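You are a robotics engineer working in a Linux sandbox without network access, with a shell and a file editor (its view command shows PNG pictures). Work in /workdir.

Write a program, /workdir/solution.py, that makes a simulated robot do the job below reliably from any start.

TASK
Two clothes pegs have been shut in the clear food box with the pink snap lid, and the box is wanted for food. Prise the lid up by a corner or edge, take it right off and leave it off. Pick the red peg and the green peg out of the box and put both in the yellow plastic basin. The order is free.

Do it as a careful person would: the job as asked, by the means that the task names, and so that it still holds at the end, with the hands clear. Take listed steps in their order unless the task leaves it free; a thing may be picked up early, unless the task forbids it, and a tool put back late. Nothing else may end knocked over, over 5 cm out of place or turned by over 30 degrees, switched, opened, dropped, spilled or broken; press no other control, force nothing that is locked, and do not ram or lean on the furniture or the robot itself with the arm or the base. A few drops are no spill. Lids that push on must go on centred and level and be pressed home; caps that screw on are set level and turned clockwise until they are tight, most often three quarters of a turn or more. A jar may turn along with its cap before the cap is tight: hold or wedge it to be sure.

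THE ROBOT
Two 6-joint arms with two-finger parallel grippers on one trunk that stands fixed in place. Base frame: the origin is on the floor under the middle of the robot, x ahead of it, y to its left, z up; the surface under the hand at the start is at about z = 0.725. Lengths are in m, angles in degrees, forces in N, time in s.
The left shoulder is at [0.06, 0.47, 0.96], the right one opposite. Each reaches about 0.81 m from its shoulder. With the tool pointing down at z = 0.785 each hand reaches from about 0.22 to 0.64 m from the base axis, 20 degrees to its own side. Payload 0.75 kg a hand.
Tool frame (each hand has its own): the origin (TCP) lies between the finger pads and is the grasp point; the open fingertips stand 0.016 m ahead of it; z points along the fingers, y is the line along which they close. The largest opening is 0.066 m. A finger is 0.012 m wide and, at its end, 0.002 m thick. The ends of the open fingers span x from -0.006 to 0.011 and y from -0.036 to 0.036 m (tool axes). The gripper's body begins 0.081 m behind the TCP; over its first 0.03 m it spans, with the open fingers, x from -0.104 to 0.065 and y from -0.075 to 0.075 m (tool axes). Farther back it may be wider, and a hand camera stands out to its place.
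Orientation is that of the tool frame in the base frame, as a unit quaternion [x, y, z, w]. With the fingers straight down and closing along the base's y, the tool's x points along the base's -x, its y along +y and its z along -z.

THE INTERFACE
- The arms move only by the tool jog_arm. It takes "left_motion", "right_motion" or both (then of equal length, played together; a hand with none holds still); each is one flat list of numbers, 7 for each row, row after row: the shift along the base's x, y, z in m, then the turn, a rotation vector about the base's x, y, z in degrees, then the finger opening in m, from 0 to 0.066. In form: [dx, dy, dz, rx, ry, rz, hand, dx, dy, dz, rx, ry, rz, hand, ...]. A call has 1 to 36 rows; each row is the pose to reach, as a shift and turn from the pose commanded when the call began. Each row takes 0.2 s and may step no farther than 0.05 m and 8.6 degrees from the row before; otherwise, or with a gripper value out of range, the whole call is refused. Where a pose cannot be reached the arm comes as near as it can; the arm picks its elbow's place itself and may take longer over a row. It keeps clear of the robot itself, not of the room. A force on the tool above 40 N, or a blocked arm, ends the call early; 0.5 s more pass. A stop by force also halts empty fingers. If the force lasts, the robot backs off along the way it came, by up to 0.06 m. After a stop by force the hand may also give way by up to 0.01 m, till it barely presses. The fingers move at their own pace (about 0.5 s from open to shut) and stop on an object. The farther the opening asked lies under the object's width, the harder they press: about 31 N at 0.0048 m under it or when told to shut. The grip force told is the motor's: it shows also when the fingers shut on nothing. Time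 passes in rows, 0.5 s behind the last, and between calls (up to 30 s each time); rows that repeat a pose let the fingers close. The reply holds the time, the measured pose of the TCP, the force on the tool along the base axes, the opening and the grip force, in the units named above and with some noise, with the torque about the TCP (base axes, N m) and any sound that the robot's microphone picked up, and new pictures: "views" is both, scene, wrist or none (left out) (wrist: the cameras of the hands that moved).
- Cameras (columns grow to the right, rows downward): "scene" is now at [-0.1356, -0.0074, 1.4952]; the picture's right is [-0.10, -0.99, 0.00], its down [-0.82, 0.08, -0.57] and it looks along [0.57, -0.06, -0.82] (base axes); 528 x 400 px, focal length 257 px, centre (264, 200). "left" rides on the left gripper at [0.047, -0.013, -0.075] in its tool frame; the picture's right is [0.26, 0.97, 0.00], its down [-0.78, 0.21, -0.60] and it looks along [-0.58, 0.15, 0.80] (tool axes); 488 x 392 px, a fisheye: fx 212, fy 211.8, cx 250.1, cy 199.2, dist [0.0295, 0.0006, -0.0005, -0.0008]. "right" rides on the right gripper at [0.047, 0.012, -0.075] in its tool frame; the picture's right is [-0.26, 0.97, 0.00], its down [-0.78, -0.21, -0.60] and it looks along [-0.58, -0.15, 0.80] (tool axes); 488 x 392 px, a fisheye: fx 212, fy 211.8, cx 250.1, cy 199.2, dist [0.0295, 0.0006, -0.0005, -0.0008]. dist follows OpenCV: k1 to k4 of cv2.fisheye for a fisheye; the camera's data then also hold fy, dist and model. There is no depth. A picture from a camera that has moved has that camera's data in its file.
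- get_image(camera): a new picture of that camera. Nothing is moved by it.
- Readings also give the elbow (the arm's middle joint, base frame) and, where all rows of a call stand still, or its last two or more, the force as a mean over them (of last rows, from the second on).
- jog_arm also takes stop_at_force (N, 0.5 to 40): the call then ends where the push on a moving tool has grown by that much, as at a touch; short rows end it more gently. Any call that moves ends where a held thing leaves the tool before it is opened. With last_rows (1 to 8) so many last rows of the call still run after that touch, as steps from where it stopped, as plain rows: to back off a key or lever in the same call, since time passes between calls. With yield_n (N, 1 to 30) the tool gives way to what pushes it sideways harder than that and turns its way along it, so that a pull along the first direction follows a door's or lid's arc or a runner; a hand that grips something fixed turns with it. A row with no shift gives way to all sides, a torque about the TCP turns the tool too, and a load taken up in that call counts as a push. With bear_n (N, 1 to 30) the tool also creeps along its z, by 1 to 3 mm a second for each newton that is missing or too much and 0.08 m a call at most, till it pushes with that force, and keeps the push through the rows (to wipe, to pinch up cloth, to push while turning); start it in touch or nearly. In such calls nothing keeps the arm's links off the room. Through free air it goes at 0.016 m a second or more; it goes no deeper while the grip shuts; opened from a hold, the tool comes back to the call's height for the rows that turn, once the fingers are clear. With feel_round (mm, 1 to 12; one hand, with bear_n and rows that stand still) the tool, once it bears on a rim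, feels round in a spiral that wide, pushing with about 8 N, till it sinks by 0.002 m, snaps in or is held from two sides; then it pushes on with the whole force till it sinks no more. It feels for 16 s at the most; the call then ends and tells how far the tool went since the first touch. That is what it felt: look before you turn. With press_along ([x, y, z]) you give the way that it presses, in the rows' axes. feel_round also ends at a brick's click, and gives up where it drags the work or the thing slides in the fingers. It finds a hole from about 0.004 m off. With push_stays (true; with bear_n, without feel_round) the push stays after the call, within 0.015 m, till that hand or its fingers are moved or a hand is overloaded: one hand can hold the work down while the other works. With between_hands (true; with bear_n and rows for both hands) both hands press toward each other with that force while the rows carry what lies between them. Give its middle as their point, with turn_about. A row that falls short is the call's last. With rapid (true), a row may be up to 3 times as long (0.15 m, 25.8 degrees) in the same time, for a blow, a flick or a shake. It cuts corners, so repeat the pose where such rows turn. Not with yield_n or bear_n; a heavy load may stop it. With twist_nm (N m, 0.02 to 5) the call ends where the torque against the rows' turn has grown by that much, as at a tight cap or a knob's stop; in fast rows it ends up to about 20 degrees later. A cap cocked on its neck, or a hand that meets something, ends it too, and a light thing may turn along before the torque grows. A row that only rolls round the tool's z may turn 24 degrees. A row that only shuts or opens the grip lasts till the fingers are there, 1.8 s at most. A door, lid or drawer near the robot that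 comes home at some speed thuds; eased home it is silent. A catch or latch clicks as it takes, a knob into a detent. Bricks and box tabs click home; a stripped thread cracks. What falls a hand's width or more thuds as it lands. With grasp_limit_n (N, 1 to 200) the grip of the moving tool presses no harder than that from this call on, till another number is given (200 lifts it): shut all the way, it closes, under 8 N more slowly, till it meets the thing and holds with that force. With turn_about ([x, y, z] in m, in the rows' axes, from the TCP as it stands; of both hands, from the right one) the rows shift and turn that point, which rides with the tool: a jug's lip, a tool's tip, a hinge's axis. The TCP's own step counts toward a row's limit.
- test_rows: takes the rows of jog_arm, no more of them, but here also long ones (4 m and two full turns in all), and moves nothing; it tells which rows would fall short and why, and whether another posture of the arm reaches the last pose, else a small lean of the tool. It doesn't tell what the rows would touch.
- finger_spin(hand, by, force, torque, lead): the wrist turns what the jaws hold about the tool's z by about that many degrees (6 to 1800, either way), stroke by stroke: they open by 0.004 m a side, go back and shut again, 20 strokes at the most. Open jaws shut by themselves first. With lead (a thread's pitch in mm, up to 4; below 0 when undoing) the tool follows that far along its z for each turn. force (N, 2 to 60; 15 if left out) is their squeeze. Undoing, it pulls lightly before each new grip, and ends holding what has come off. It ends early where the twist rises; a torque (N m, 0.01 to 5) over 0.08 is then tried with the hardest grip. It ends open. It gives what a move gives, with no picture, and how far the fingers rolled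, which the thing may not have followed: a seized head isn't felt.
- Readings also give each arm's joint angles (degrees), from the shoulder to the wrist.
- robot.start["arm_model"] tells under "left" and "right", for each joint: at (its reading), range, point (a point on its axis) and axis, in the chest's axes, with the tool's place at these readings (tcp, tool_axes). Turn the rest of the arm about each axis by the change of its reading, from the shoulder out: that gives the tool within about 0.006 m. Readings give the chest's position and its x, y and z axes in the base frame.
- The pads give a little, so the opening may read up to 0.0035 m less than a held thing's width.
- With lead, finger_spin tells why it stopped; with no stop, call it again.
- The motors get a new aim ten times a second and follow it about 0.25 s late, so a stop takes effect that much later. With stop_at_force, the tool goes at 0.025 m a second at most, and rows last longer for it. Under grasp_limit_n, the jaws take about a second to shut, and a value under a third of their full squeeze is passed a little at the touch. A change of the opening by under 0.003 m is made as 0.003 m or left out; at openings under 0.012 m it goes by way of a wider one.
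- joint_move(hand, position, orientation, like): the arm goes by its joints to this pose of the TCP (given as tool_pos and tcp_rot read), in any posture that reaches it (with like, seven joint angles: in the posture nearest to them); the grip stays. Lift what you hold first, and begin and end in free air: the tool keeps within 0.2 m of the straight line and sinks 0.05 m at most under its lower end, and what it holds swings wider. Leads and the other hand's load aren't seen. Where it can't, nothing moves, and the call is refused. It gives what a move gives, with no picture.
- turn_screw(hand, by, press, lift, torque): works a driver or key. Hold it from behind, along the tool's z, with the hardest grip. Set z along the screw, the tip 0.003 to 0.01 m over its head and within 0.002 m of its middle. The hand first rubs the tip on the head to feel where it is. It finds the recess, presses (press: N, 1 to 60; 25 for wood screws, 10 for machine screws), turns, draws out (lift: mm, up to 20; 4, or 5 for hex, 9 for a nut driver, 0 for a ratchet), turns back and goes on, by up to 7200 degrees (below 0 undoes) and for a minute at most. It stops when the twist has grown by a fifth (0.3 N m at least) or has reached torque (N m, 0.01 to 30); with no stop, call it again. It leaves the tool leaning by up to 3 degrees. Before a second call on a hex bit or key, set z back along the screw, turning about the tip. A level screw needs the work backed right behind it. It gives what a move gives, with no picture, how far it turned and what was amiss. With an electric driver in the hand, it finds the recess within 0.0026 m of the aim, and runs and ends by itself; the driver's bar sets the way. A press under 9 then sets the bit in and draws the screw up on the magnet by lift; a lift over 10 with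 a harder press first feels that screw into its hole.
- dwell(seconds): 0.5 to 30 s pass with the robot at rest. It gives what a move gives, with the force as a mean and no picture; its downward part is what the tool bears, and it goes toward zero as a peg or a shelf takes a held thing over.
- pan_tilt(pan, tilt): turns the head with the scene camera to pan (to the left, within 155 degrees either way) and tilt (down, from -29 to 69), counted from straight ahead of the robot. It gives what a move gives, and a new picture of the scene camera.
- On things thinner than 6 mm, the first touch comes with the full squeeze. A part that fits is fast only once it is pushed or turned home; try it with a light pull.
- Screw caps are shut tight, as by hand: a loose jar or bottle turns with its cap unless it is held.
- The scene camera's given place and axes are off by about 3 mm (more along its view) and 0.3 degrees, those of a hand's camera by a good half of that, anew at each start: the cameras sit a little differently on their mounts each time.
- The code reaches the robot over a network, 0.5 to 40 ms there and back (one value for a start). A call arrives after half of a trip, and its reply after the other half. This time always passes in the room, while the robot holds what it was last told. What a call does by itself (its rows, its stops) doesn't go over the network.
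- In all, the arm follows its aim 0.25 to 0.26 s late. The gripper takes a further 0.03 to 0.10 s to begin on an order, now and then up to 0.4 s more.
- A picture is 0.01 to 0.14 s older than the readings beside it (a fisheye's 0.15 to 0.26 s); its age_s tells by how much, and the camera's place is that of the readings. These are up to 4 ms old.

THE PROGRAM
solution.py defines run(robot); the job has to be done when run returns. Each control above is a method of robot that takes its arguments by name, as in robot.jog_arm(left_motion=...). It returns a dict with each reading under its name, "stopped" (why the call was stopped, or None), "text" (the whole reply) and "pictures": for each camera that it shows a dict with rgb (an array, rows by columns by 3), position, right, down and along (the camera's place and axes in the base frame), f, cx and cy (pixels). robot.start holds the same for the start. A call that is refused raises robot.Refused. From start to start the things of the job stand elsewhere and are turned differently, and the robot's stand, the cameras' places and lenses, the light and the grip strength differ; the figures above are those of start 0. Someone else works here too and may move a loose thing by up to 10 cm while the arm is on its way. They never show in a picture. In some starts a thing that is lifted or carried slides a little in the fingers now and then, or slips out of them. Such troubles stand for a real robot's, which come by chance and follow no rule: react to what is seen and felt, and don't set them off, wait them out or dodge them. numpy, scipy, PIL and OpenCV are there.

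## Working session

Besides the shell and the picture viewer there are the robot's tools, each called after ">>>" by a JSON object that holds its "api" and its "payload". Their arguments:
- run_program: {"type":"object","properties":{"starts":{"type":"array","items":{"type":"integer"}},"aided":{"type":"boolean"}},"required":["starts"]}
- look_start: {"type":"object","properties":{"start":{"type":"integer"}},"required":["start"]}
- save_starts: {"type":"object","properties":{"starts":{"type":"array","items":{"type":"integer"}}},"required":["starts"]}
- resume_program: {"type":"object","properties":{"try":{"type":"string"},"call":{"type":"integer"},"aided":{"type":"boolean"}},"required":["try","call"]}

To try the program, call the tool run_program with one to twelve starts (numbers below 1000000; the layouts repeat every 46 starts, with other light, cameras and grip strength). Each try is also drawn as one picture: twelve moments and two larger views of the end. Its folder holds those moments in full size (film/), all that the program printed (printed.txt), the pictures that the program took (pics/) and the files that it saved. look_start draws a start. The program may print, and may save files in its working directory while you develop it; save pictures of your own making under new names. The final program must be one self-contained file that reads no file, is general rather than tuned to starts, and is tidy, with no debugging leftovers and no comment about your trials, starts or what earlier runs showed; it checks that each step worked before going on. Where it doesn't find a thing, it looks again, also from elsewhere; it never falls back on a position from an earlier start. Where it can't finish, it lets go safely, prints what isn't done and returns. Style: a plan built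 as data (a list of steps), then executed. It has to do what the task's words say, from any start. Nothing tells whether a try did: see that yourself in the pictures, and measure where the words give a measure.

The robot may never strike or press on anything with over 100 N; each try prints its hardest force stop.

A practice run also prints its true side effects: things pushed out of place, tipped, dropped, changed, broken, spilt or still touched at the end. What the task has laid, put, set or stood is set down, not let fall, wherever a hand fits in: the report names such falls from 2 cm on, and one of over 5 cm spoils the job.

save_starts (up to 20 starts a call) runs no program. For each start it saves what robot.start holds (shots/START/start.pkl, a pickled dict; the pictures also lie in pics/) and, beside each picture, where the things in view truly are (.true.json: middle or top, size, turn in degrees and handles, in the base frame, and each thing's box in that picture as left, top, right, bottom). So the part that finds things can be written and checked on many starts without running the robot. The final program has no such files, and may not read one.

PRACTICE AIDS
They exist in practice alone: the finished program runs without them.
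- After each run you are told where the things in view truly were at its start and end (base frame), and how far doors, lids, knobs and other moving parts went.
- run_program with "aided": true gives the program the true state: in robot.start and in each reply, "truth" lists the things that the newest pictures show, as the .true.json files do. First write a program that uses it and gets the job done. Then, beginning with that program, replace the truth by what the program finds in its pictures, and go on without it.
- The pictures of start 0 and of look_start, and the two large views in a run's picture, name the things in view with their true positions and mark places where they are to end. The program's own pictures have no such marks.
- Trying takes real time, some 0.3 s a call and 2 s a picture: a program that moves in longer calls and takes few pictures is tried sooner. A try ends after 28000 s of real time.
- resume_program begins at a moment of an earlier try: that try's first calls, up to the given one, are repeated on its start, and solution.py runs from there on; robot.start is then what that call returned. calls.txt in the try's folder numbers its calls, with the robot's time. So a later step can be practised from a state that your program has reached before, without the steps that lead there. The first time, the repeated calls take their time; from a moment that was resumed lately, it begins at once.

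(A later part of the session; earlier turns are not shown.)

```bash
cd /workdir && sed -n 420,800p dev/main.py
```

```text
        self.held = None  # the pose of a held peg in the tool frame
        self.sag = 0.012  # how much higher the fingertips read than they are
        self.mirror = np.array([1, np.sign(self.chain.shoulder[1]), 1])
        self.rest = self.chain.shoulder + self.mirror * [0.26, 0.1, 0.03]

    def read(self, name):
        return self.job.reply[f"{self.side}_{name}"]

    @property
    def tool(self):
        return Pose(np.array(self.read("tool_pos")), Rotation.from_quat(self.read("tcp_rot")).as_matrix())

    @property
    def tip(self):
        return self.tool.at(TIP)

    @property
    def angles(self):
        return np.array(self.read("joint angles"))[Chain.JOINTS]

    def can_reach(self, *tools, bend=1):
        return all(self.chain.posture(tool, bend) is not None for tool in tools)

    def command(self, control, aimed, **arguments):
        """Make a call that aims the first three joints at these angles, and note how far they trail."""
        self.job.call(control, **arguments)
        self.play = np.clip(aimed - self.chain.arm_angles(self.tool), *Chain.PLAY)

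    def motion(self, moves):
        return {f"{self.side}_motion": np.ravel([[*move, self.opening] for move in moves]).tolist()}

    def play_rows(self, moves, aimed):
        self.command("jog_arm", aimed, **self.motion(moves))

    def jog(self, move, pace=0.035, hold=0):
        """Shift and turn the command, after taking up the play of the joints that have to reverse."""
        start, end = self.tool, self.tool.moved(move)
        change = self.chain.arm_angles(end) - self.chain.arm_angles(start)
        play = np.select([change < -0.12, change > 0.12], Chain.PLAY, self.play)
        first, last = (start.move_to(self.chain.swung(tool, play - self.play)) for tool in (start, end))
        count = int(min(32, 1 + max(np.linalg.norm(move[:3]) / pace, np.linalg.norm(move[3:]) / 7)))
        self.play_rows([*np.linspace(first, last, count + 1), *[last] * hold], self.chain.arm_angles(end) + play)

    def reach(self, tool, tries=1, near=0.0015, **style):
        """Command what is missing to the pose, again and again: the soft joints stop short of a command."""
        for _ in range(tries):
            self.jog(self.tool.move_to(tool), **style)
            if np.linalg.norm(tool.at(TIP) - self.tip) < near:
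                break

    def slide(self, shift, **style):
        self.reach(Pose(self.tool.position + shift, self.tool.rotation), **style)

    def relax(self):
        """Aim the joints at where they are, so that their friction no longer shows in the force."""
        tool, slack = self.tool, Chain.PLAY.mean(axis=0)
        self.play_rows([tool.move_to(self.chain.swung(tool, slack - self.play))] * 2, self.chain.arm_angles(tool) + slack)

    def sink(self, tool):
        """Lower the hand to a pose and on till it touches down, then take its weight off; tells whether it did."""
        pressed = 0
        for overrun in np.arange(0.005, 0.04, 0.007):
            goal = Pose(tool.position - overrun * UP, tool.rotation)
            self.reach(goal, pace=0.006)
            short = self.tool.position[2] - goal.position[2]
            pressed += max(short, 0)
            if short > 0.004:
                self.slide(pressed * UP)
                return True
        return False

    def overhead(self, tool, bend):
        """A pose at the clear height over this one, drawn in as far as the arm's length asks."""
        inward = unit((self.chain.shoulder - tool.position) * [1, 1, 0])
        raised = tool.position + max(0, CLEAR_Z - tool.position[2]) * UP
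        poses = [Pose(raised + draw * inward, tool.rotation) for draw in np.arange(0, 0.13, 0.02)]
        return next((pose for pose in poses if self.can_reach(pose, bend=bend)), poses[0])

    def travel(self, tool, bend=1):
        """Go to a pose in free air by way of the clear height."""
        if self.tool.position[2] < CLEAR_Z - 0.03:
            self.reach(self.overhead(self.tool, np.sign(self.angles[4])))
        high = self.overhead(tool, bend)
        posture = self.chain.posture(high, bend)
        if posture is None:
            raise Setback(f"the {self.side} arm does not reach there")
        self.command("joint_move", posture[:3], hand=self.side, position=high.position.tolist(),
                     orientation=Rotation.from_matrix(high.rotation).as_quat().tolist(),
                     like=np.insert(posture, 2, 0).tolist())
        self.reach(tool, tries=2, near=0.008)

    def park(self):
        if apart(self.tool.position, self.rest) > 0.05:
            self.travel(Pose(self.rest, aim(0, 90)))

    def grip(self, opening):
        self.opening = opening
        self.jog(STILL, hold=2)

    def holds(self, least, most):
        return self.opening == 0 and least < self.read("opening") < most

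    def upright(self, point, headings, most_lean):
        """The most upright orientation with one of these headings in which the fingertips reach a point."""
        across = unit(np.cross(point - self.chain.shoulder, UP))
        for lean in range(0, most_lean + 1, 3):
            for heading in headings:
                rotation = turn(lean * across) @ aim(heading, 90)
                if self.can_reach(*(tool_pose(point + rise * UP - back * rotation[:, 2], rotation)
                                    for rise, back in ((-0.02, 0), (0.02, 0.1)))):
                    return rotation
        return None

    def look(self):
        self.jog(STILL)
        picture = self.job.picture("get_image", self.side, camera=self.side)
        finger = FINGER + [0, self.read("opening") / 2, 0]
        picture.hide([self.tool.at(finger * [1, side, 1]) for side in (-1, 1)])
        if self.load in PEGS:
            picture.hide([self.tool.at(self.held.at(np.vstack(PEG_BODIES)))])
        return picture


# ----------------------------------------------------------------------- job

HEAD_VIEWS = [(8, 52), (-20, 48), (30, 48), (0, 64)]  # pan and tilt
HEAD_SPREAD = (30, 30, 4, 3, 3, 15)  # how far off a guess may be, in millimetres and degrees
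LOOSE_SPREAD = (50, 50, 40, 10, 10, 30)
HAND_SPREAD = (30, 30, 30, 6, 6, 10)
CLOSE_SPREAD = (8, 8, 8, 2, 2, 4)
BASIN_SPREAD = (30, 30, 20, 2, 2, 1)
PEG_SPREAD = (30, 30, 30, 1.5, 1.5, 30)


class Job:
    """The robot, its last readings and what is known of the things."""

    def __init__(self, robot):
        self.robot, self.reply = robot, robot.start
        self.gains = {name: white_balance(data["rgb"]) for name, data in robot.start["pictures"].items()}
        self.arms = self.left, self.right = Arm(self, "left"), Arm(self, "right")
        self.box = self.lid = self.basin = self.table = None
        self.lid_state = "shut"  # then "loose", then "lifted"
        self.prise_count = 0
        self.shifted = 0  # how far the box has been pushed toward the left hand
        self.pegs = {}  # where each was last seen or let go
        self.missed = {colour: [] for colour in PEGS}  # places where it has since been sought in vain

    def send(self, control, **arguments):
        """Make a call and listen for the lid."""
        try:
            reply = getattr(self.robot, control)(**arguments)
        except self.robot.Refused as refusal:
            raise Setback(f"{control} was refused: {refusal}") from None
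        heard = str(reply.get("heard"))
        if self.lid_state == "shut" and "pop" in heard:
            self.lid_state = "loose"
        elif self.lid_state == "loose" and "snap" in heard:
            self.lid_state = "shut"
        return reply

    def call(self, control, **arguments):
        self.reply = self.send(control, **arguments)
        if self.reply["stopped"]:
            raise Setback(self.reply["stopped"])

    def picture(self, control, name, **arguments):
        return Picture(self.send(control, **arguments)["pictures"][name], self.gains[name])

    def head_views(self):
        for arm in self.arms:
            arm.park()
        for pan, tilt in HEAD_VIEWS:
            yield self.picture("pan_tilt", "scene", pan=pan, tilt=tilt)

    def jog_both(self, moves):
        left, right = (arm.motion(np.outer([0.25, 0.5, 0.75, 1], move)) for arm, move in zip(self.arms, moves))
        self.call("jog_arm", **left, **right)

    def squeeze(self):
        """The level force between the hands, on the left one, by the torques on the turrets, which rub least."""
        levers = [arm.tool.position - arm.chain.shoulder for arm in self.arms]
        torques = [sign * (np.cross(lever, arm.read("wrist_force"))[2] + arm.read("torque")[2])
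                   for arm, lever, sign in zip(self.arms, levers, (1, -1))]
        return np.r_[np.linalg.solve([(-lever[1], lever[0]) for lever in levers], torques), 0]


def survey(job):
    """Find the lid, the basin and the bare table with the head camera."""
    middle = np.array([0.5, 0.0, 0.0])
    on_box = job.lid_state != "lifted"
    height, spread = (LID_Z, HEAD_SPREAD) if on_box else (BASIN_RIM_Z, LOOSE_SPREAD)
    lid = basin = None
    for picture in job.head_views():
        basin = basin or find(picture, BASIN, Pose(middle + BASIN_RIM_Z * UP, LEVEL), HEAD_SPREAD, 0.6)
        lid = lid or find(picture, LID, Pose(middle + height * UP, LEVEL), spread, 0.9)
        if basin and lid:
            job.box = lid.levelled() if on_box else job.box
            job.lid, job.basin, job.table = lid, basin, TableMap(picture, job.box.position)
            return
    raise Setback("the lid and the basin are not both in sight")


# ------------------------------------------------------------------- the lid
# Places are given in the lid's frame, whose y axis runs along the box toward the left hand.
# They are those of the left hand; the right hand takes their mirror image.

# A way to hold the hand, the point of the fingers that is aimed, and the bend of the wrist.
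Touch = namedtuple("Touch", "rotation tip bend", defaults=(TIP, 1))


def backing(slant, pitch):
    """The wide open hand with the edge of its lower pad flat against the end wall."""
    fingers = aim(slant - 90, pitch)[:, 2]
    rotation = frame(fingers, np.cross(fingers, [0, 1, 0]))
    return Touch(rotation, np.array([0.004, -WIDEST / 2 * np.sign(rotation[2, 1]), 0.016]))


def prising(slant, pitch):
    """The hand with the corner of its lower pad on the end wall; the fingers' shells would slide there."""
    fingers = aim(slant - 90, pitch)[:, 2]
    rotation = frame(fingers, np.array([0, 1, -0.1])) @ turn(-3 * UP)
    return Touch(rotation, np.array([-0.001, 0, 0.016]), -1)


BACKINGS = [backing(slant, pitch) for pitch in (36, 32, 28, 24) for slant in (10, 0, 20, 30, 40)]
BACK_PATH = [(-0.02, 0.12, 0.07), (0, 0.10, 0.01), (0, 0.086, -0.018), (0, 0.074, -0.018)]
PRISES = [prising(slant, 14) for slant in (34, 26, 42, 18, 50)]
PRISE_PATH = [(-0.01, 0.14, 0.075), (0, 0.11, 0.048), (0, 0.094, -0.017), (0, 0.0755, -0.017)]
PINCHES = [Touch(aim(-90, 10, roll)) for roll in (90, 270)]
PINCH_PATH = [(0, 0.13, 0.06), (0, 0.10, 0.004), (0, 0.072, 0.004)]
LAY_PATH = [(0.06, 22), (0.04, 30), (0.022, 38), (0.012, 44)]  # height of the fingertips, pitch


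class Route(namedtuple("Route", "arm touch path")):
    """The places that a hand passes on its way to the box."""

    def pose(self, lid, stage):
        mirror = self.arm.mirror
        rotation = lid.rotation @ (self.touch.rotation * np.outer(mirror, mirror))
        return tool_pose(lid.at(mirror * self.path[stage]), rotation, mirror * self.touch.tip)

    def begin(self, lid, opening):
        self.arm.opening = opening
        self.arm.travel(self.pose(lid, 0), self.touch.bend)


def route_to(arm, lid, touches, path):
    """The route with the first of the touches that the arm reaches, or None."""
    for touch in touches:
        route = Route(arm, touch, path)
        poses = [route.pose(lid, stage) for stage in range(len(path))]
        if arm.can_reach(arm.overhead(poses[0], touch.bend), *poses, bend=touch.bend):
            return route
    return None


def need_route(arm, lid, touches, path):
    route = route_to(arm, lid, touches, path)
    if route is None:
        raise Setback(f"the {arm.side} hand does not reach the box")
    return route


def see_lid(arm, expected, spread, within):
    lid = find(arm.look(), LID, expected, spread, within)
    if lid is None:
        raise Setback(f"the {arm.side} hand does not see the lid where it was")
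    return lid


def shift_box(job, distance):
    """Push the box along its length, with the two left fingertips apart so that it goes straight."""
    left, end = job.left, -np.sign(distance)
    path = [(0, 0.11 * end, 0.05), (0, 0.10 * end, -0.03), (0, 0.074 * end + distance, -0.03)]
    push = need_route(left, job.lid, [Touch(aim(-90 * end, pitch, roll))
                                      for pitch in (55, 62, 48) for roll in (180, 0)], path)
    push.begin(job.lid, 0.05)
    lid = see_lid(left, job.lid, HAND_SPREAD, 0.05)
    left.reach(push.pose(lid, 1), tries=3, near=0.003, pace=0.015)
    job.shifted += distance
    left.reach(push.pose(lid, 2), tries=2, near=0.003, pace=0.005)
    left.slide(0.015 * end * lid.rotation[:, 1])
    left.reach(hover(left.tool, 0.05))
    survey(job)


def prise_routes(job, lid):
    """Routes of the prising and the backing hand, for each way round that is in reach and clear of the basin."""
    ways = [(route_to(priser, lid, PRISES, PRISE_PATH), route_to(backer, lid, BACKINGS, BACK_PATH))
            for priser, backer in (job.arms, job.arms[::-1])]
    return [(prise, back) for prise, back in ways if prise and back
            and apart(prise.pose(lid, 2).at([0, 0, -0.1]), job.basin.position) > 0.14]


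def bring_in_reach(job):
    """Push the box toward the right hand if that cannot get to it."""
    for _ in range(3):
        distance = next((distance for distance in np.arange(0, 0.2, 0.005)
                         if prise_routes(job, Pose(job.lid.at([0, -distance, 0]), job.lid.rotation))), None)
        if distance is None:
            break
        if distance == 0:
            return
        shift_box(job, -distance - 0.012)
    raise Setback("the box is out of the right hand's reach")


def clamp_box(job, along, force):
    """Press the hands toward each other; returns the moves that end the pressure."""
    undo = np.zeros((2, 6))
    job.right.relax()
    gap = (job.left.tip - job.right.tip) @ along
    for _ in range(10):
        missing = force - job.squeeze() @ along
        pushes = [np.clip(min(missing + 2, 34 - np.linalg.norm(arm.read("wrist_force"))), 0, 10) for arm in job.arms]
        if missing < 1 or max(pushes) < 2:
            break
        leads = [arm.chain.lead(arm.angles, -push * arm.mirror[1] * along) for arm, push in zip(job.arms, pushes)]
        job.jog_both(leads)
        undo -= leads
        if (job.left.tip - job.right.tip) @ along < gap - 0.016:
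            job.jog_both(undo)
            raise Setback("the box is not between the hands")
    return undo


def prise_lid(job):
    """Clamp the box endwise between the hands and spread the fingers of one under the lid's edge.

    The lower finger holds the wall down while the upper one lifts the lid.
    """
    if job.lid_state != "shut":
        return
    bring_in_reach(job)
    ways = prise_routes(job, job.lid)
    prise, back = ways[(job.prise_count // 2 + (job.shifted < -0.03)) % len(ways)]
    prise.begin(job.lid, 0.008)
    back.begin(job.lid, WIDEST)

    lid = see_lid(back.arm, job.lid, HAND_SPREAD, 0.05)
    back.arm.reach(back.pose(lid, 1), tries=2, near=0.005)
    lid = see_lid(back.arm, lid, CLOSE_SPREAD, 0.02)
    for stage in (2, 3):
        back.arm.reach(back.pose(lid, stage), tries=2, near=0.003, pace=0.012)

    lid = see_lid(prise.arm, job.lid, HAND_SPREAD, 0.05)
    prise.arm.reach(prise.pose(lid, 1), tries=3, near=0.002, pace=0.012)
    lid = see_lid(prise.arm, lid, HAND_SPREAD, 0.02)
    lid = Pose(lid.at([0, 0, -0.003 * (job.prise_count % 2)]), lid.rotation)
    job.prise_count += 1
    for stage in (2, 3):
        prise.arm.reach(prise.pose(lid, stage), tries=3, near=0.002, pace=0.012)

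    along = lid.levelled().rotation[:, 1]
    undo = clamp_box(job, along, 20)
    for opening in (0.022, 0.032, 0.044):
        if job.lid_state == "shut":
            prise.arm.grip(opening)
    job.jog_both(undo)
    prise.arm.slide(0.03 * along * prise.arm.mirror[1], tries=2, near=0.008, pace=0.01)
    back.arm.reach(hover(back.arm.tool, 0.05), tries=2, near=0.015, pace=0.015)
    if job.lid_state == "shut":
        raise Setback("the lid did not pop")
    survey(job)


def return_box(job):
    if abs(job.shifted) > 0.025:
        shift_box(job, -job.shifted)


def lay_poses(place, roll):
    """Tool poses that lay a lid, held by its end, down on the table at a level pose."""
    return [tool_pose(place.at([0, 0.07, height]), place.rotation @ aim(-90, pitch, roll))
            for height, pitch in LAY_PATH]


def lid_place(job, roll):
    """The nearest stretch of bare table that has room for the lid and the hand behind it."""
    footprint = np.vstack([ring(0.058, 0.08, 0, 5), [(0, y, 0) for y in np.arange(-0.06, 0.17, 0.02)]])
```

```bash
cd /workdir && sed -n 800,1200p dev/main.py; cat dev/wrap.py; cat dev/h0.py; cat dev/mk2.sh dev/mk4.sh
```

```text
    footprint = np.vstack([ring(0.058, 0.08, 0, 5), [(0, y, 0) for y in np.arange(-0.06, 0.17, 0.02)]])
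    places = [Pose(np.array([job.box.position[0] + x, job.box.position[1] + y, TABLE_Z]), turn(heading * UP))
              for x in np.arange(-0.14, 0.15, 0.02) for y in np.arange(0.2, 0.45, 0.02) for heading in (0, 25)]

    def cost(place):
        room = min(job.table.room_at(place.at(footprint)).min(), 0.03)
        return apart(place.position, job.box.position) + 0.002 * place.heading - 10 * room

    for place in sorted(places, key=cost):
        if job.left.can_reach(*lay_poses(Pose(place.position + job.left.sag * UP, place.rotation), roll)):
            return Pose(place.position + job.left.sag * UP, place.rotation)
    raise Setback("there is no place for the lid")


def lay_lid(job):
    """Set the held lid's far end on the table, then ease the grip and tip the hand out from under it."""
    left = job.left
    roll = 90 if left.tool.rotation[2, 1] > 0 else 270
    place = lid_place(job, roll)
    first, *rest = lay_poses(place, roll)
    left.reach(Pose(first.position + max(0.05, left.tip[2] - first.at(TIP)[2]) * UP, first.rotation), pace=0.025)
    left.reach(first, tries=3, near=0.003, pace=0.012)
    left.load = None
    left.grip(0.016)
    for pose in rest:
        left.reach(pose, pace=0.006)
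    left.grip(0.026)
    left.slide(0.03 * place.rotation[:, 1] + 0.006 * UP, pace=0.008)


def lift_lid(job):
    """Pinch the loose lid by its end and lift it clear of the box."""
    left = job.left
    pinch = need_route(left, job.lid, PINCHES, PINCH_PATH)
    pinch.begin(job.lid, 0.032)
    lid = see_lid(left, job.lid, HAND_SPREAD, 0.05)
    if job.lid_state == "loose":
        left.sag = lid.position[2] - LID_Z - 0.002
    left.reach(pinch.pose(lid, 1), tries=3, near=0.002, pace=0.02)
    left.reach(pinch.pose(lid, 2), tries=3, near=0.002, pace=0.006)
    left.grip(0)
    if job.lid_state == "shut" or not left.holds(0.004, 0.016):
        left.grip(0.032)
        raise Setback("the fingers did not get the loose lid")
    left.load, job.lid_state = "lid", "lifted"
    left.slide(0.06 * UP, tries=2, near=0.01, pace=0.01)


def lid_is_off(job):
    x, y, _ = np.abs(job.box.local(job.lid.position))
    return job.lid_state == "lifted" and (x > 0.13 or y > 0.17 or job.lid.position[2] < BOX_FLOOR_Z + 0.01)


def remove_lid(job):
    if not job.left.load:
        prise_lid(job)
        if lid_is_off(job):
            return
        lift_lid(job)
    lay_lid(job)
    survey(job)
    if not lid_is_off(job):
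        raise Setback("the lid is still at the box")


# ------------------------------------------------------------------ the pegs

EASY_LEAN, BASIN_LEAN, MOST_LEAN = 15, 33, 45


def near_headings(heading):
    return [heading + change for change in (0, 30, -30, 60, -60, 90, -90)]


def box_floor(job):
    return job.box.position + (BOX_FLOOR_Z - LID_Z) * UP


def basin_floor(basin):
    return basin.position - BASIN_DEPTH * UP


def serves(arm, point, lean):
    return arm.upright(point, near_headings(0), lean) is not None


def nearest_arm(job, point):
    return min(job.arms, key=lambda arm: apart(arm.chain.shoulder, point))


def patches(picture, colour, z, near):
    """Rough poses of the patches of a peg's colour that are no larger than a peg, the nearest first."""
    found = []
    for blob in picture.blobs(PEGS[colour], least=3 if picture.fisheye is None else 25):
        points = picture.on_level(np.argwhere(blob)[:, ::-1], z)
        if np.ptp(points, axis=0).max() < 0.1:
            found.append(blob_poses(picture, PEGS[colour], blob, z)[0])
    return sorted(found, key=lambda peg: apart(peg.position, near))


def expect_peg(job, colour):
    """Where to look for a peg: where it last was or, failing that, where the head camera sees its colour."""
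    in_box = Pose(box_floor(job) + PEG_HEIGHT / 2 * UP, job.box.rotation)
    last, missed = job.pegs.get(colour, in_box), job.missed[colour]
    if not missed:
        return last

    def untried(places):
        return [place for place in places if apart(place.position, last.position) < 0.5
                and all(apart(place.position, other) > 0.04 for other in missed)]

    for picture in job.head_views():
        for place in untried(patches(picture, colour, TABLE_Z + 0.025, last.position)):
            return place
    return (untried([Pose(basin_floor(job.basin), LEVEL), in_box]) + [last])[0]


def go_over(job, arm, point, heading, height):
    """Send a free hand to look down on a point, with the other one out of its way."""
    for other in job.arms:
        if other is not arm:
            other.park()
    rotation = arm.upright(point, near_headings((heading + 90) % 180 - 90), MOST_LEAN)
    if rotation is None:
        raise Setback(f"the {arm.side} hand does not reach there")
    arm.travel(hover(tool_pose(point, rotation), height))


def grasp_pose(arm, peg, other):
    """Fingers across the peg between its spring and its nose, where they best clear the other peg."""
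    def clearance(offset):
        if other is None:
            return 0
        fingers = peg.at([(offset + x, y, 0) for x in (-0.009, 0, 0.009) for y in (-0.014, 0.014)])
        limbs = other.at([(x, side * (0.005 - min(x, 0) / 5), 0)
                          for x in np.linspace(-0.031, 0.031, 21) for side in (-1, 1)])
        return min(0.006, min(apart(finger, limb) for finger in fingers for limb in limbs))

    offset = max((0.007, 0.01, 0.013, 0.016, 0.019), key=clearance)
    point = peg.levelled().at([offset, 0, -PEG_HEIGHT / 2])
    headings = sorted((peg.heading, peg.heading + 180), key=lambda h: -aim(h, 90)[:, 0] @ arm.tool.rotation[:, 0])
    rotation = arm.upright(point, headings, MOST_LEAN)
    if rotation is None:
        raise Setback(f"the {arm.side} hand does not reach the peg")
    return tool_pose(point, rotation)


def pick_peg(job, arm, colour, expected):
    """Come down on a peg in stages, looking anew at each, pinch it and lift it."""
    other_colour, = set(PEGS) - {colour}
    arm.opening = 0.026
    go_over(job, arm, expected.position, expected.heading, 0.12)
    peg, other = expected, None
    for height, within in ((0.08, 0.2), (0.025, 0.025), (0.025, 0.012)):
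        picture = arm.look()
        peg = find(picture, PEGS[colour], peg.levelled(), PEG_SPREAD, within)
        if peg is None:
            job.missed[colour].append(expected.position)
            raise Setback(f"the {arm.side} hand does not see the {colour} peg where it was")
        job.pegs[colour], job.missed[colour] = peg, []
        other = find(picture, PEGS[other_colour], other or peg, PEG_SPREAD, 0.07) or other
        grasp = grasp_pose(arm, peg, other)
        arm.reach(hover(grasp, height), tries=3, near=0.002, pace=0.015)
    arm.sink(grasp)
    arm.grip(0)
    if not arm.holds(0.004, 0.019):
        arm.grip(0.026)
        raise Setback(f"the fingers did not get the {colour} peg")
    arm.load, arm.held = colour, grasp.inverse().carry(peg)
    floor = BOX_FLOOR_Z if apart(peg.position, job.box.position) < 0.13 else TABLE_Z
    arm.sag = np.clip(arm.tip[2] - floor, -0.005, 0.03)
    arm.reach(hover(arm.tool, 0.085), tries=2, near=0.01, pace=0.015)


def setting_pose(arm, point, rotation):
    """The tool pose that has the middle of the held peg over a point, with the fingertips at its height."""
    return tool_pose(point + rotation @ (TIP - arm.held.position) * [1, 1, 0], rotation)


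def carry(arm, point, height):
    """Take the held peg over a point at a safe height; returns the hand's orientation there."""
    rotation = arm.upright(point, near_headings(bearing(-arm.tool.rotation[:, 0])), MOST_LEAN)
    if rotation is None:
        raise Setback(f"the {arm.side} hand does not reach the place for the peg")
    above = hover(setting_pose(arm, point, rotation), height)
    safe = max(above.position[2], LID_Z + 0.06)
    if arm.tool.position[2] < safe - 0.02:
        arm.slide((safe - arm.tool.position[2]) * UP)
    arm.reach(Pose(np.r_[above.position[:2], safe], rotation), tries=2, near=0.01, pace=0.025)
    return rotation


def set_down(job, arm, point, rotation):
    """Lower the held peg till it touches down at about this point, let go and draw back."""
    tool = setting_pose(arm, point, rotation)
    arm.reach(hover(tool, 0.03), tries=3, near=0.003, pace=0.015)
    if not arm.sink(tool):
        raise Setback("the peg did not touch down")
    job.pegs[arm.load], arm.load = arm.tool.carry(arm.held), None
    arm.grip(0.024)
    arm.reach(hover(arm.tool, 0.025), pace=0.008)
    arm.reach(hover(arm.tool, 0.09), tries=2, near=0.015)


def put_on_table(job, arm):
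    """Lay the held peg on bare table where both hands reach it."""
    points = job.table.points[::2, ::2].reshape(-1, 3)
    stretch = np.max([np.linalg.norm((points - other.chain.shoulder)[:, :2], axis=1) for other in job.arms], axis=0)
    crowding = np.maximum(0.07 - job.table.room_at(points), 0)
    crowding += np.maximum(0.2 - np.linalg.norm((points - job.box.position)[:, :2], axis=1), 0)
    spot = points[np.argmin(np.maximum(stretch, 0.58) + 0.05 * stretch + 3 * crowding)] + arm.sag * UP
    set_down(job, arm, spot, carry(arm, spot, 0.1))


def see_basin(arm, expected, within):
    picture = arm.look()
    basin = find(picture, BASIN, expected.levelled(), BASIN_SPREAD, within)
    if basin is None:
        raise Setback(f"the {arm.side} hand does not see the basin where it was")
    floor = basin_floor(basin)
    inside = {colour for colour in PEGS if colour != arm.load
              and any(apart(peg.position, floor) < 0.055 for peg in patches(picture, colour, floor[2] + 0.01, floor))}
    return basin, inside


def put_in_basin(job, arm):
    colour = arm.load
    carry(arm, basin_floor(job.basin), 0.15)
    basin, _ = see_basin(arm, job.basin, 0.05)
    rotation = carry(arm, basin_floor(basin), 0.12)
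    aside = (0.012 if colour == "green" else -0.012) * rotation[:, 1] * [1, 1, 0]
    arm.reach(hover(setting_pose(arm, basin_floor(basin) + aside, rotation), 0.08), tries=2, near=0.005, pace=0.02)
    basin, _ = see_basin(arm, basin, 0.025)
    set_down(job, arm, basin_floor(basin) + aside, rotation)
    if colour not in see_basin(arm, basin, 0.1)[1]:
        raise Setback(f"the {colour} peg is not seen in the basin")


def pegs_in_basin(job):
    arm = nearest_arm(job, job.basin.position)
    arm.opening = WIDEST
    go_over(job, arm, basin_floor(job.basin), 0, 0.13)
    return see_basin(arm, job.basin, 0.05)[1]


def move_peg(job, colour):
    """Take a peg to the basin, handing it on by way of the table if one arm cannot do it all."""
    basin = basin_floor(job.basin)
    for _ in range(3):
        arm = next((arm for arm in job.arms if arm.load == colour), None)
        if arm is None:
            peg = expect_peg(job, colour)
            if apart(peg.position, basin) < 0.1 and colour in pegs_in_basin(job):
                return
            arm = nearest_arm(job, basin)
            if not serves(arm, peg.position, EASY_LEAN if apart(peg.position, job.box.position) < 0.13 else BASIN_LEAN):
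                arm = nearest_arm(job, peg.position)
            pick_peg(job, arm, colour, peg)
        if arm is nearest_arm(job, basin) or serves(arm, basin, BASIN_LEAN):
            put_in_basin(job, arm)
            return
        put_on_table(job, arm)
    raise Setback(f"the {colour} peg did not get to the basin")


def check_pegs(job):
    """Look into the basin once more and fetch a peg that is not there."""
    for colour in set(PEGS) - pegs_in_basin(job):
        move_peg(job, colour)
        raise Setback(f"the {colour} peg had to be fetched again")


# ------------------------------------------------------------------ the plan

def clear_hands(job):
    for arm in job.arms:
        arm.park()


def regroup(job):
    """After a setback: note what was lost, draw the hands back the way they came and take a fresh look."""
    for arm in job.arms:
        if arm.load and not arm.holds(0.003, 0.02):
            if arm.load in PEGS:
                job.pegs[arm.load] = Pose(np.r_[arm.tip[:2], BOX_FLOOR_Z], LEVEL)
            arm.load = None
        if arm.load == "lid":
            return
        if arm.tip[2] < LID_Z + 0.03:
            arm.reach(hover(arm.tool, 0.05), tries=2, near=0.015, pace=0.015)
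    survey(job)


def let_go(job):
    """Set down whatever is still held and draw the hands back."""
    for arm in job.arms:
        if arm.load == "lid":
            lay_lid(job)
        elif arm.load:
            put_on_table(job, arm)
    clear_hands(job)


Step = namedtuple("Step", "title action arguments tries")

PLAN = [
    Step("find the box and the basin", survey, (), 2),
    Step("prise the lid up", prise_lid, (), 7),
    Step("push the box back", return_box, (), 3),
    Step("take the lid off", remove_lid, (), 6),
    Step("put the green peg in the basin", move_peg, ("green",), 8),
    Step("put the red peg in the basin", move_peg, ("red",), 8),
    Step("check the basin", check_pegs, (), 4),
    Step("clear the hands", clear_hands, (), 2),
]
GIVE_UP = Step("let go", let_go, (), 3)


def carry_out(job, step):
    for attempt in range(step.tries):
        try:
            if attempt:
                regroup(job)
            step.action(job, *step.arguments)
            return True
        except Setback as setback:
            print(f"{step.title}: {setback}")
    return False


def run(robot):
    job = Job(robot)
    for index, step in enumerate(PLAN):
        if not carry_out(job, step):
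            carry_out(job, GIVE_UP)
            print("Not done:", "; ".join(step.title for step in PLAN[index:]))
            return
    print("Done: the lid is off and both pegs are in the basin.")


# ---- development logging
import pickle as _pickle, time as _time
np.set_printoptions(precision=3, suppress=True, linewidth=220)
_find, _call, _picture = find, Job.call, Job.picture
_state = dict(n=0, truth=None)
def _mm(v): return (np.asarray(v) * 1000).round().astype(int).tolist()
def find(picture, shape, guess, spread, within):
    t = _time.process_time(); pose = _find(picture, shape, guess, spread, within)
    _pickle.dump(dict(n=picture.n, shape=shape.name, guess=tuple(guess), spread=spread, within=within, pose=pose and tuple(pose)), open('finds.pkl', 'ab'))
    print(f"   FIND #{picture.n} {shape.name}", pose and (_mm(pose.position), rotvec_of(pose.rotation).round(1).tolist(), 'moved', _mm(pose.position - guess.position)), round(_time.process_time() - t, 1))
    return pose
def _log_call(self, control, **a):
    try: _call(self, control, **a)
    finally:
        R = self.reply
        for side in ([a['hand']] if 'hand' in a else [k[:-7] for k in a if k.endswith('_motion')]):
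            arm = self.left if side == 'left' else self.right
            m = a.get(side + '_motion')
            import inspect
            who = [f.function for f in inspect.stack()[1:9] if f.function not in ('jog', 'play_rows', 'command', 'reach', 'carry_out', 'run', '<genexpr>')][:2]
            print(f"[{R['clock']}] {'<'.join(who)} {side[0]}", 'JM' if m is None else _mm(m[-7:-4]), '->', _mm(arm.tip), 'F', np.round(arm.read('wrist_force')).astype(int).tolist(), arm.read('opening'), 'q', arm.angles.round().astype(int).tolist() if m is None else '', R.get('heard') or '', R['stopped'] or '')
def _log_picture(self, control, name, **a):
    r = self.send(control, **a); p = Picture(r['pictures'][name], self.gains[name]); _state['n'] += 1; p.n = _state['n']
    side = name if name != 'scene' else 'left'
    _pickle.dump(dict(pic=r['pictures'][name], gains=self.gains[name], name=name, read={k: v for k, v in self.reply.items() if k not in ('pictures', 'text')}, truth=r.get('truth')), open(f'p{p.n:02d}.pkl', 'wb'))
    T = r.get('truth') or []
    print(f"  PIC #{p.n} {name}", ' | '.join(f"{t['name'].split()[-1]} {_mm(t['centre'])} {t.get('yaw'):.0f} {t.get('tilt')}" for t in T if t['name'] in ('lid', 'food box', 'plastic basin', 'clothes peg')))
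    return p
Job.call, Job.picture = _log_call, _log_picture
def peek(job, name='left', tag=''):
    r = job.robot.get_image(camera=name); T = r.get('truth') or []
    print(f"  PEEK {tag}", ' | '.join(f"{t['name'].split()[-1]} {_mm(t['centre'])} {t.get('yaw'):.0f} {t.get('tilt')}" for t in T if t['name'] in ('lid', 'food box')),
          *[f"{a.side[0]} {_mm(a.tip)} F {np.round(a.read('wrist_force')).astype(int).tolist()}" for a in job.arms])
import builtins as _b
def print(*a, **k):
    with open('log.txt', 'a') as f: _b.print(*a, file=f)
    if not str(a[0]).startswith(('[', '  ', 'PEEK')): _b.print(*a)
_MODEL = {'left': {'at': [44.19, 22.69, 0.0, 79.33, 0.0, 78.6, 44.02], 'range': [[-175.0, 175.0], [-104.0, 70.0], [0.0, 0.0], [2.0, 178.0], [-175.0, 175.0], [-105.0, 126.0], [-175.0, 175.0]], 'point': [[0.06, 0.47, -0.048], [0.06, 0.47, 0.0], [0.06, 0.47, 0.0], [0.1824, 0.351, 0.2538], [0.3226, 0.2147, 0.2122], [0.3927, 0.1465, 0.1913], [0.3919, 0.1473, 0.0866]], 'axis': [[0.0, 0.0, -1.0], [0.6971, 0.717, 0.0], [0.0, 0.0, 0.0], [0.6971, 0.717, 0.0], [-0.7013, 0.6818, 0.2082], [0.6971, 0.717, 0.0001], [0.0077, -0.0076, 0.9999]], 'slides': [False, False, False, False, False, False, False], 'tcp': [0.3913, 0.148, -0.0084], 'tool_axes': [[-1.0, 0.0022, 0.007], [0.0023, 1.0, 0.0076], [-0.0069, 0.0076, -0.9999]]}, 'right': {'at': [41.0, 9.61, 0.0, 89.81, 0.01, 81.16, 40.82], 'range': [[-175.0, 175.0], [-104.0, 70.0], [0.0, 0.0], [2.0, 178.0], [-175.0, 175.0], [-105.0, 126.0], [-175.0, 175.0]], 'point': [[0.06, -0.47, -0.0481], [0.06, -0.47, 0.0], [0.06, -0.47, 0.0], [0.1421, -0.3986, 0.2858], [0.291, -0.2692, 0.2531], [0.3655, -0.2045, 0.2367], [0.3647, -0.2052, 0.132]], 'axis': [[0.0, 0.0, 1.0], [-0.656, 0.7548, 0.0], [0.0, 0.0, 0.0], [-0.656, 0.7548, 0.0], [0.7446, 0.6472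, -0.1637], [-0.656, 0.7548, 0.0001], [-0.0078, -0.0066, -0.9999]], 'slides': [False, False, False, False, False, False, False], 'tcp': [0.364, -0.2058, 0.037], 'tool_axes': [[-1.0, -0.0021, 0.007], [-0.0022, 1.0, -0.0066], [-0.007, -0.0066, -1.0]]}}
_init = Job.__init__
def _resume_init(self, robot):
    if 'arm_model' not in robot.start:
        robot.start['arm_model'] = _MODEL
        robot.start.setdefault('chest position', [0, 0, 0.96]); robot.start.setdefault('chest axes', np.eye(3).tolist())
        robot.start['pictures'] = {n: robot.get_image(camera=n)['pictures'][n] for n in ('left', 'right', 'scene')}
    _init(self, robot)
Job.__init__ = _resume_init

_clamp = clamp_box
def clamp_box(job, along, force):
    undo = _clamp(job, along, force)
    print('  CLAMP', job.squeeze().round(0), [np.round(a.read('wrist_force')).tolist() for a in job.arms])
    return undo

def tl(job):
    T = job.robot.get_image(camera='scene')['truth']
    return ''.join(f"{_mm(t['centre'])}{t['yaw']:.0f}/{t['tilt']}" for t in T if t['name'] == 'lid').replace(', ', ',') or '?'
cd /workdir; cat dev/main.py dev/wrap.py > solution.py
cd /workdir; cat dev/main.py dev/wrap.py dev/h0.py dev/$1.py > solution.py
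```

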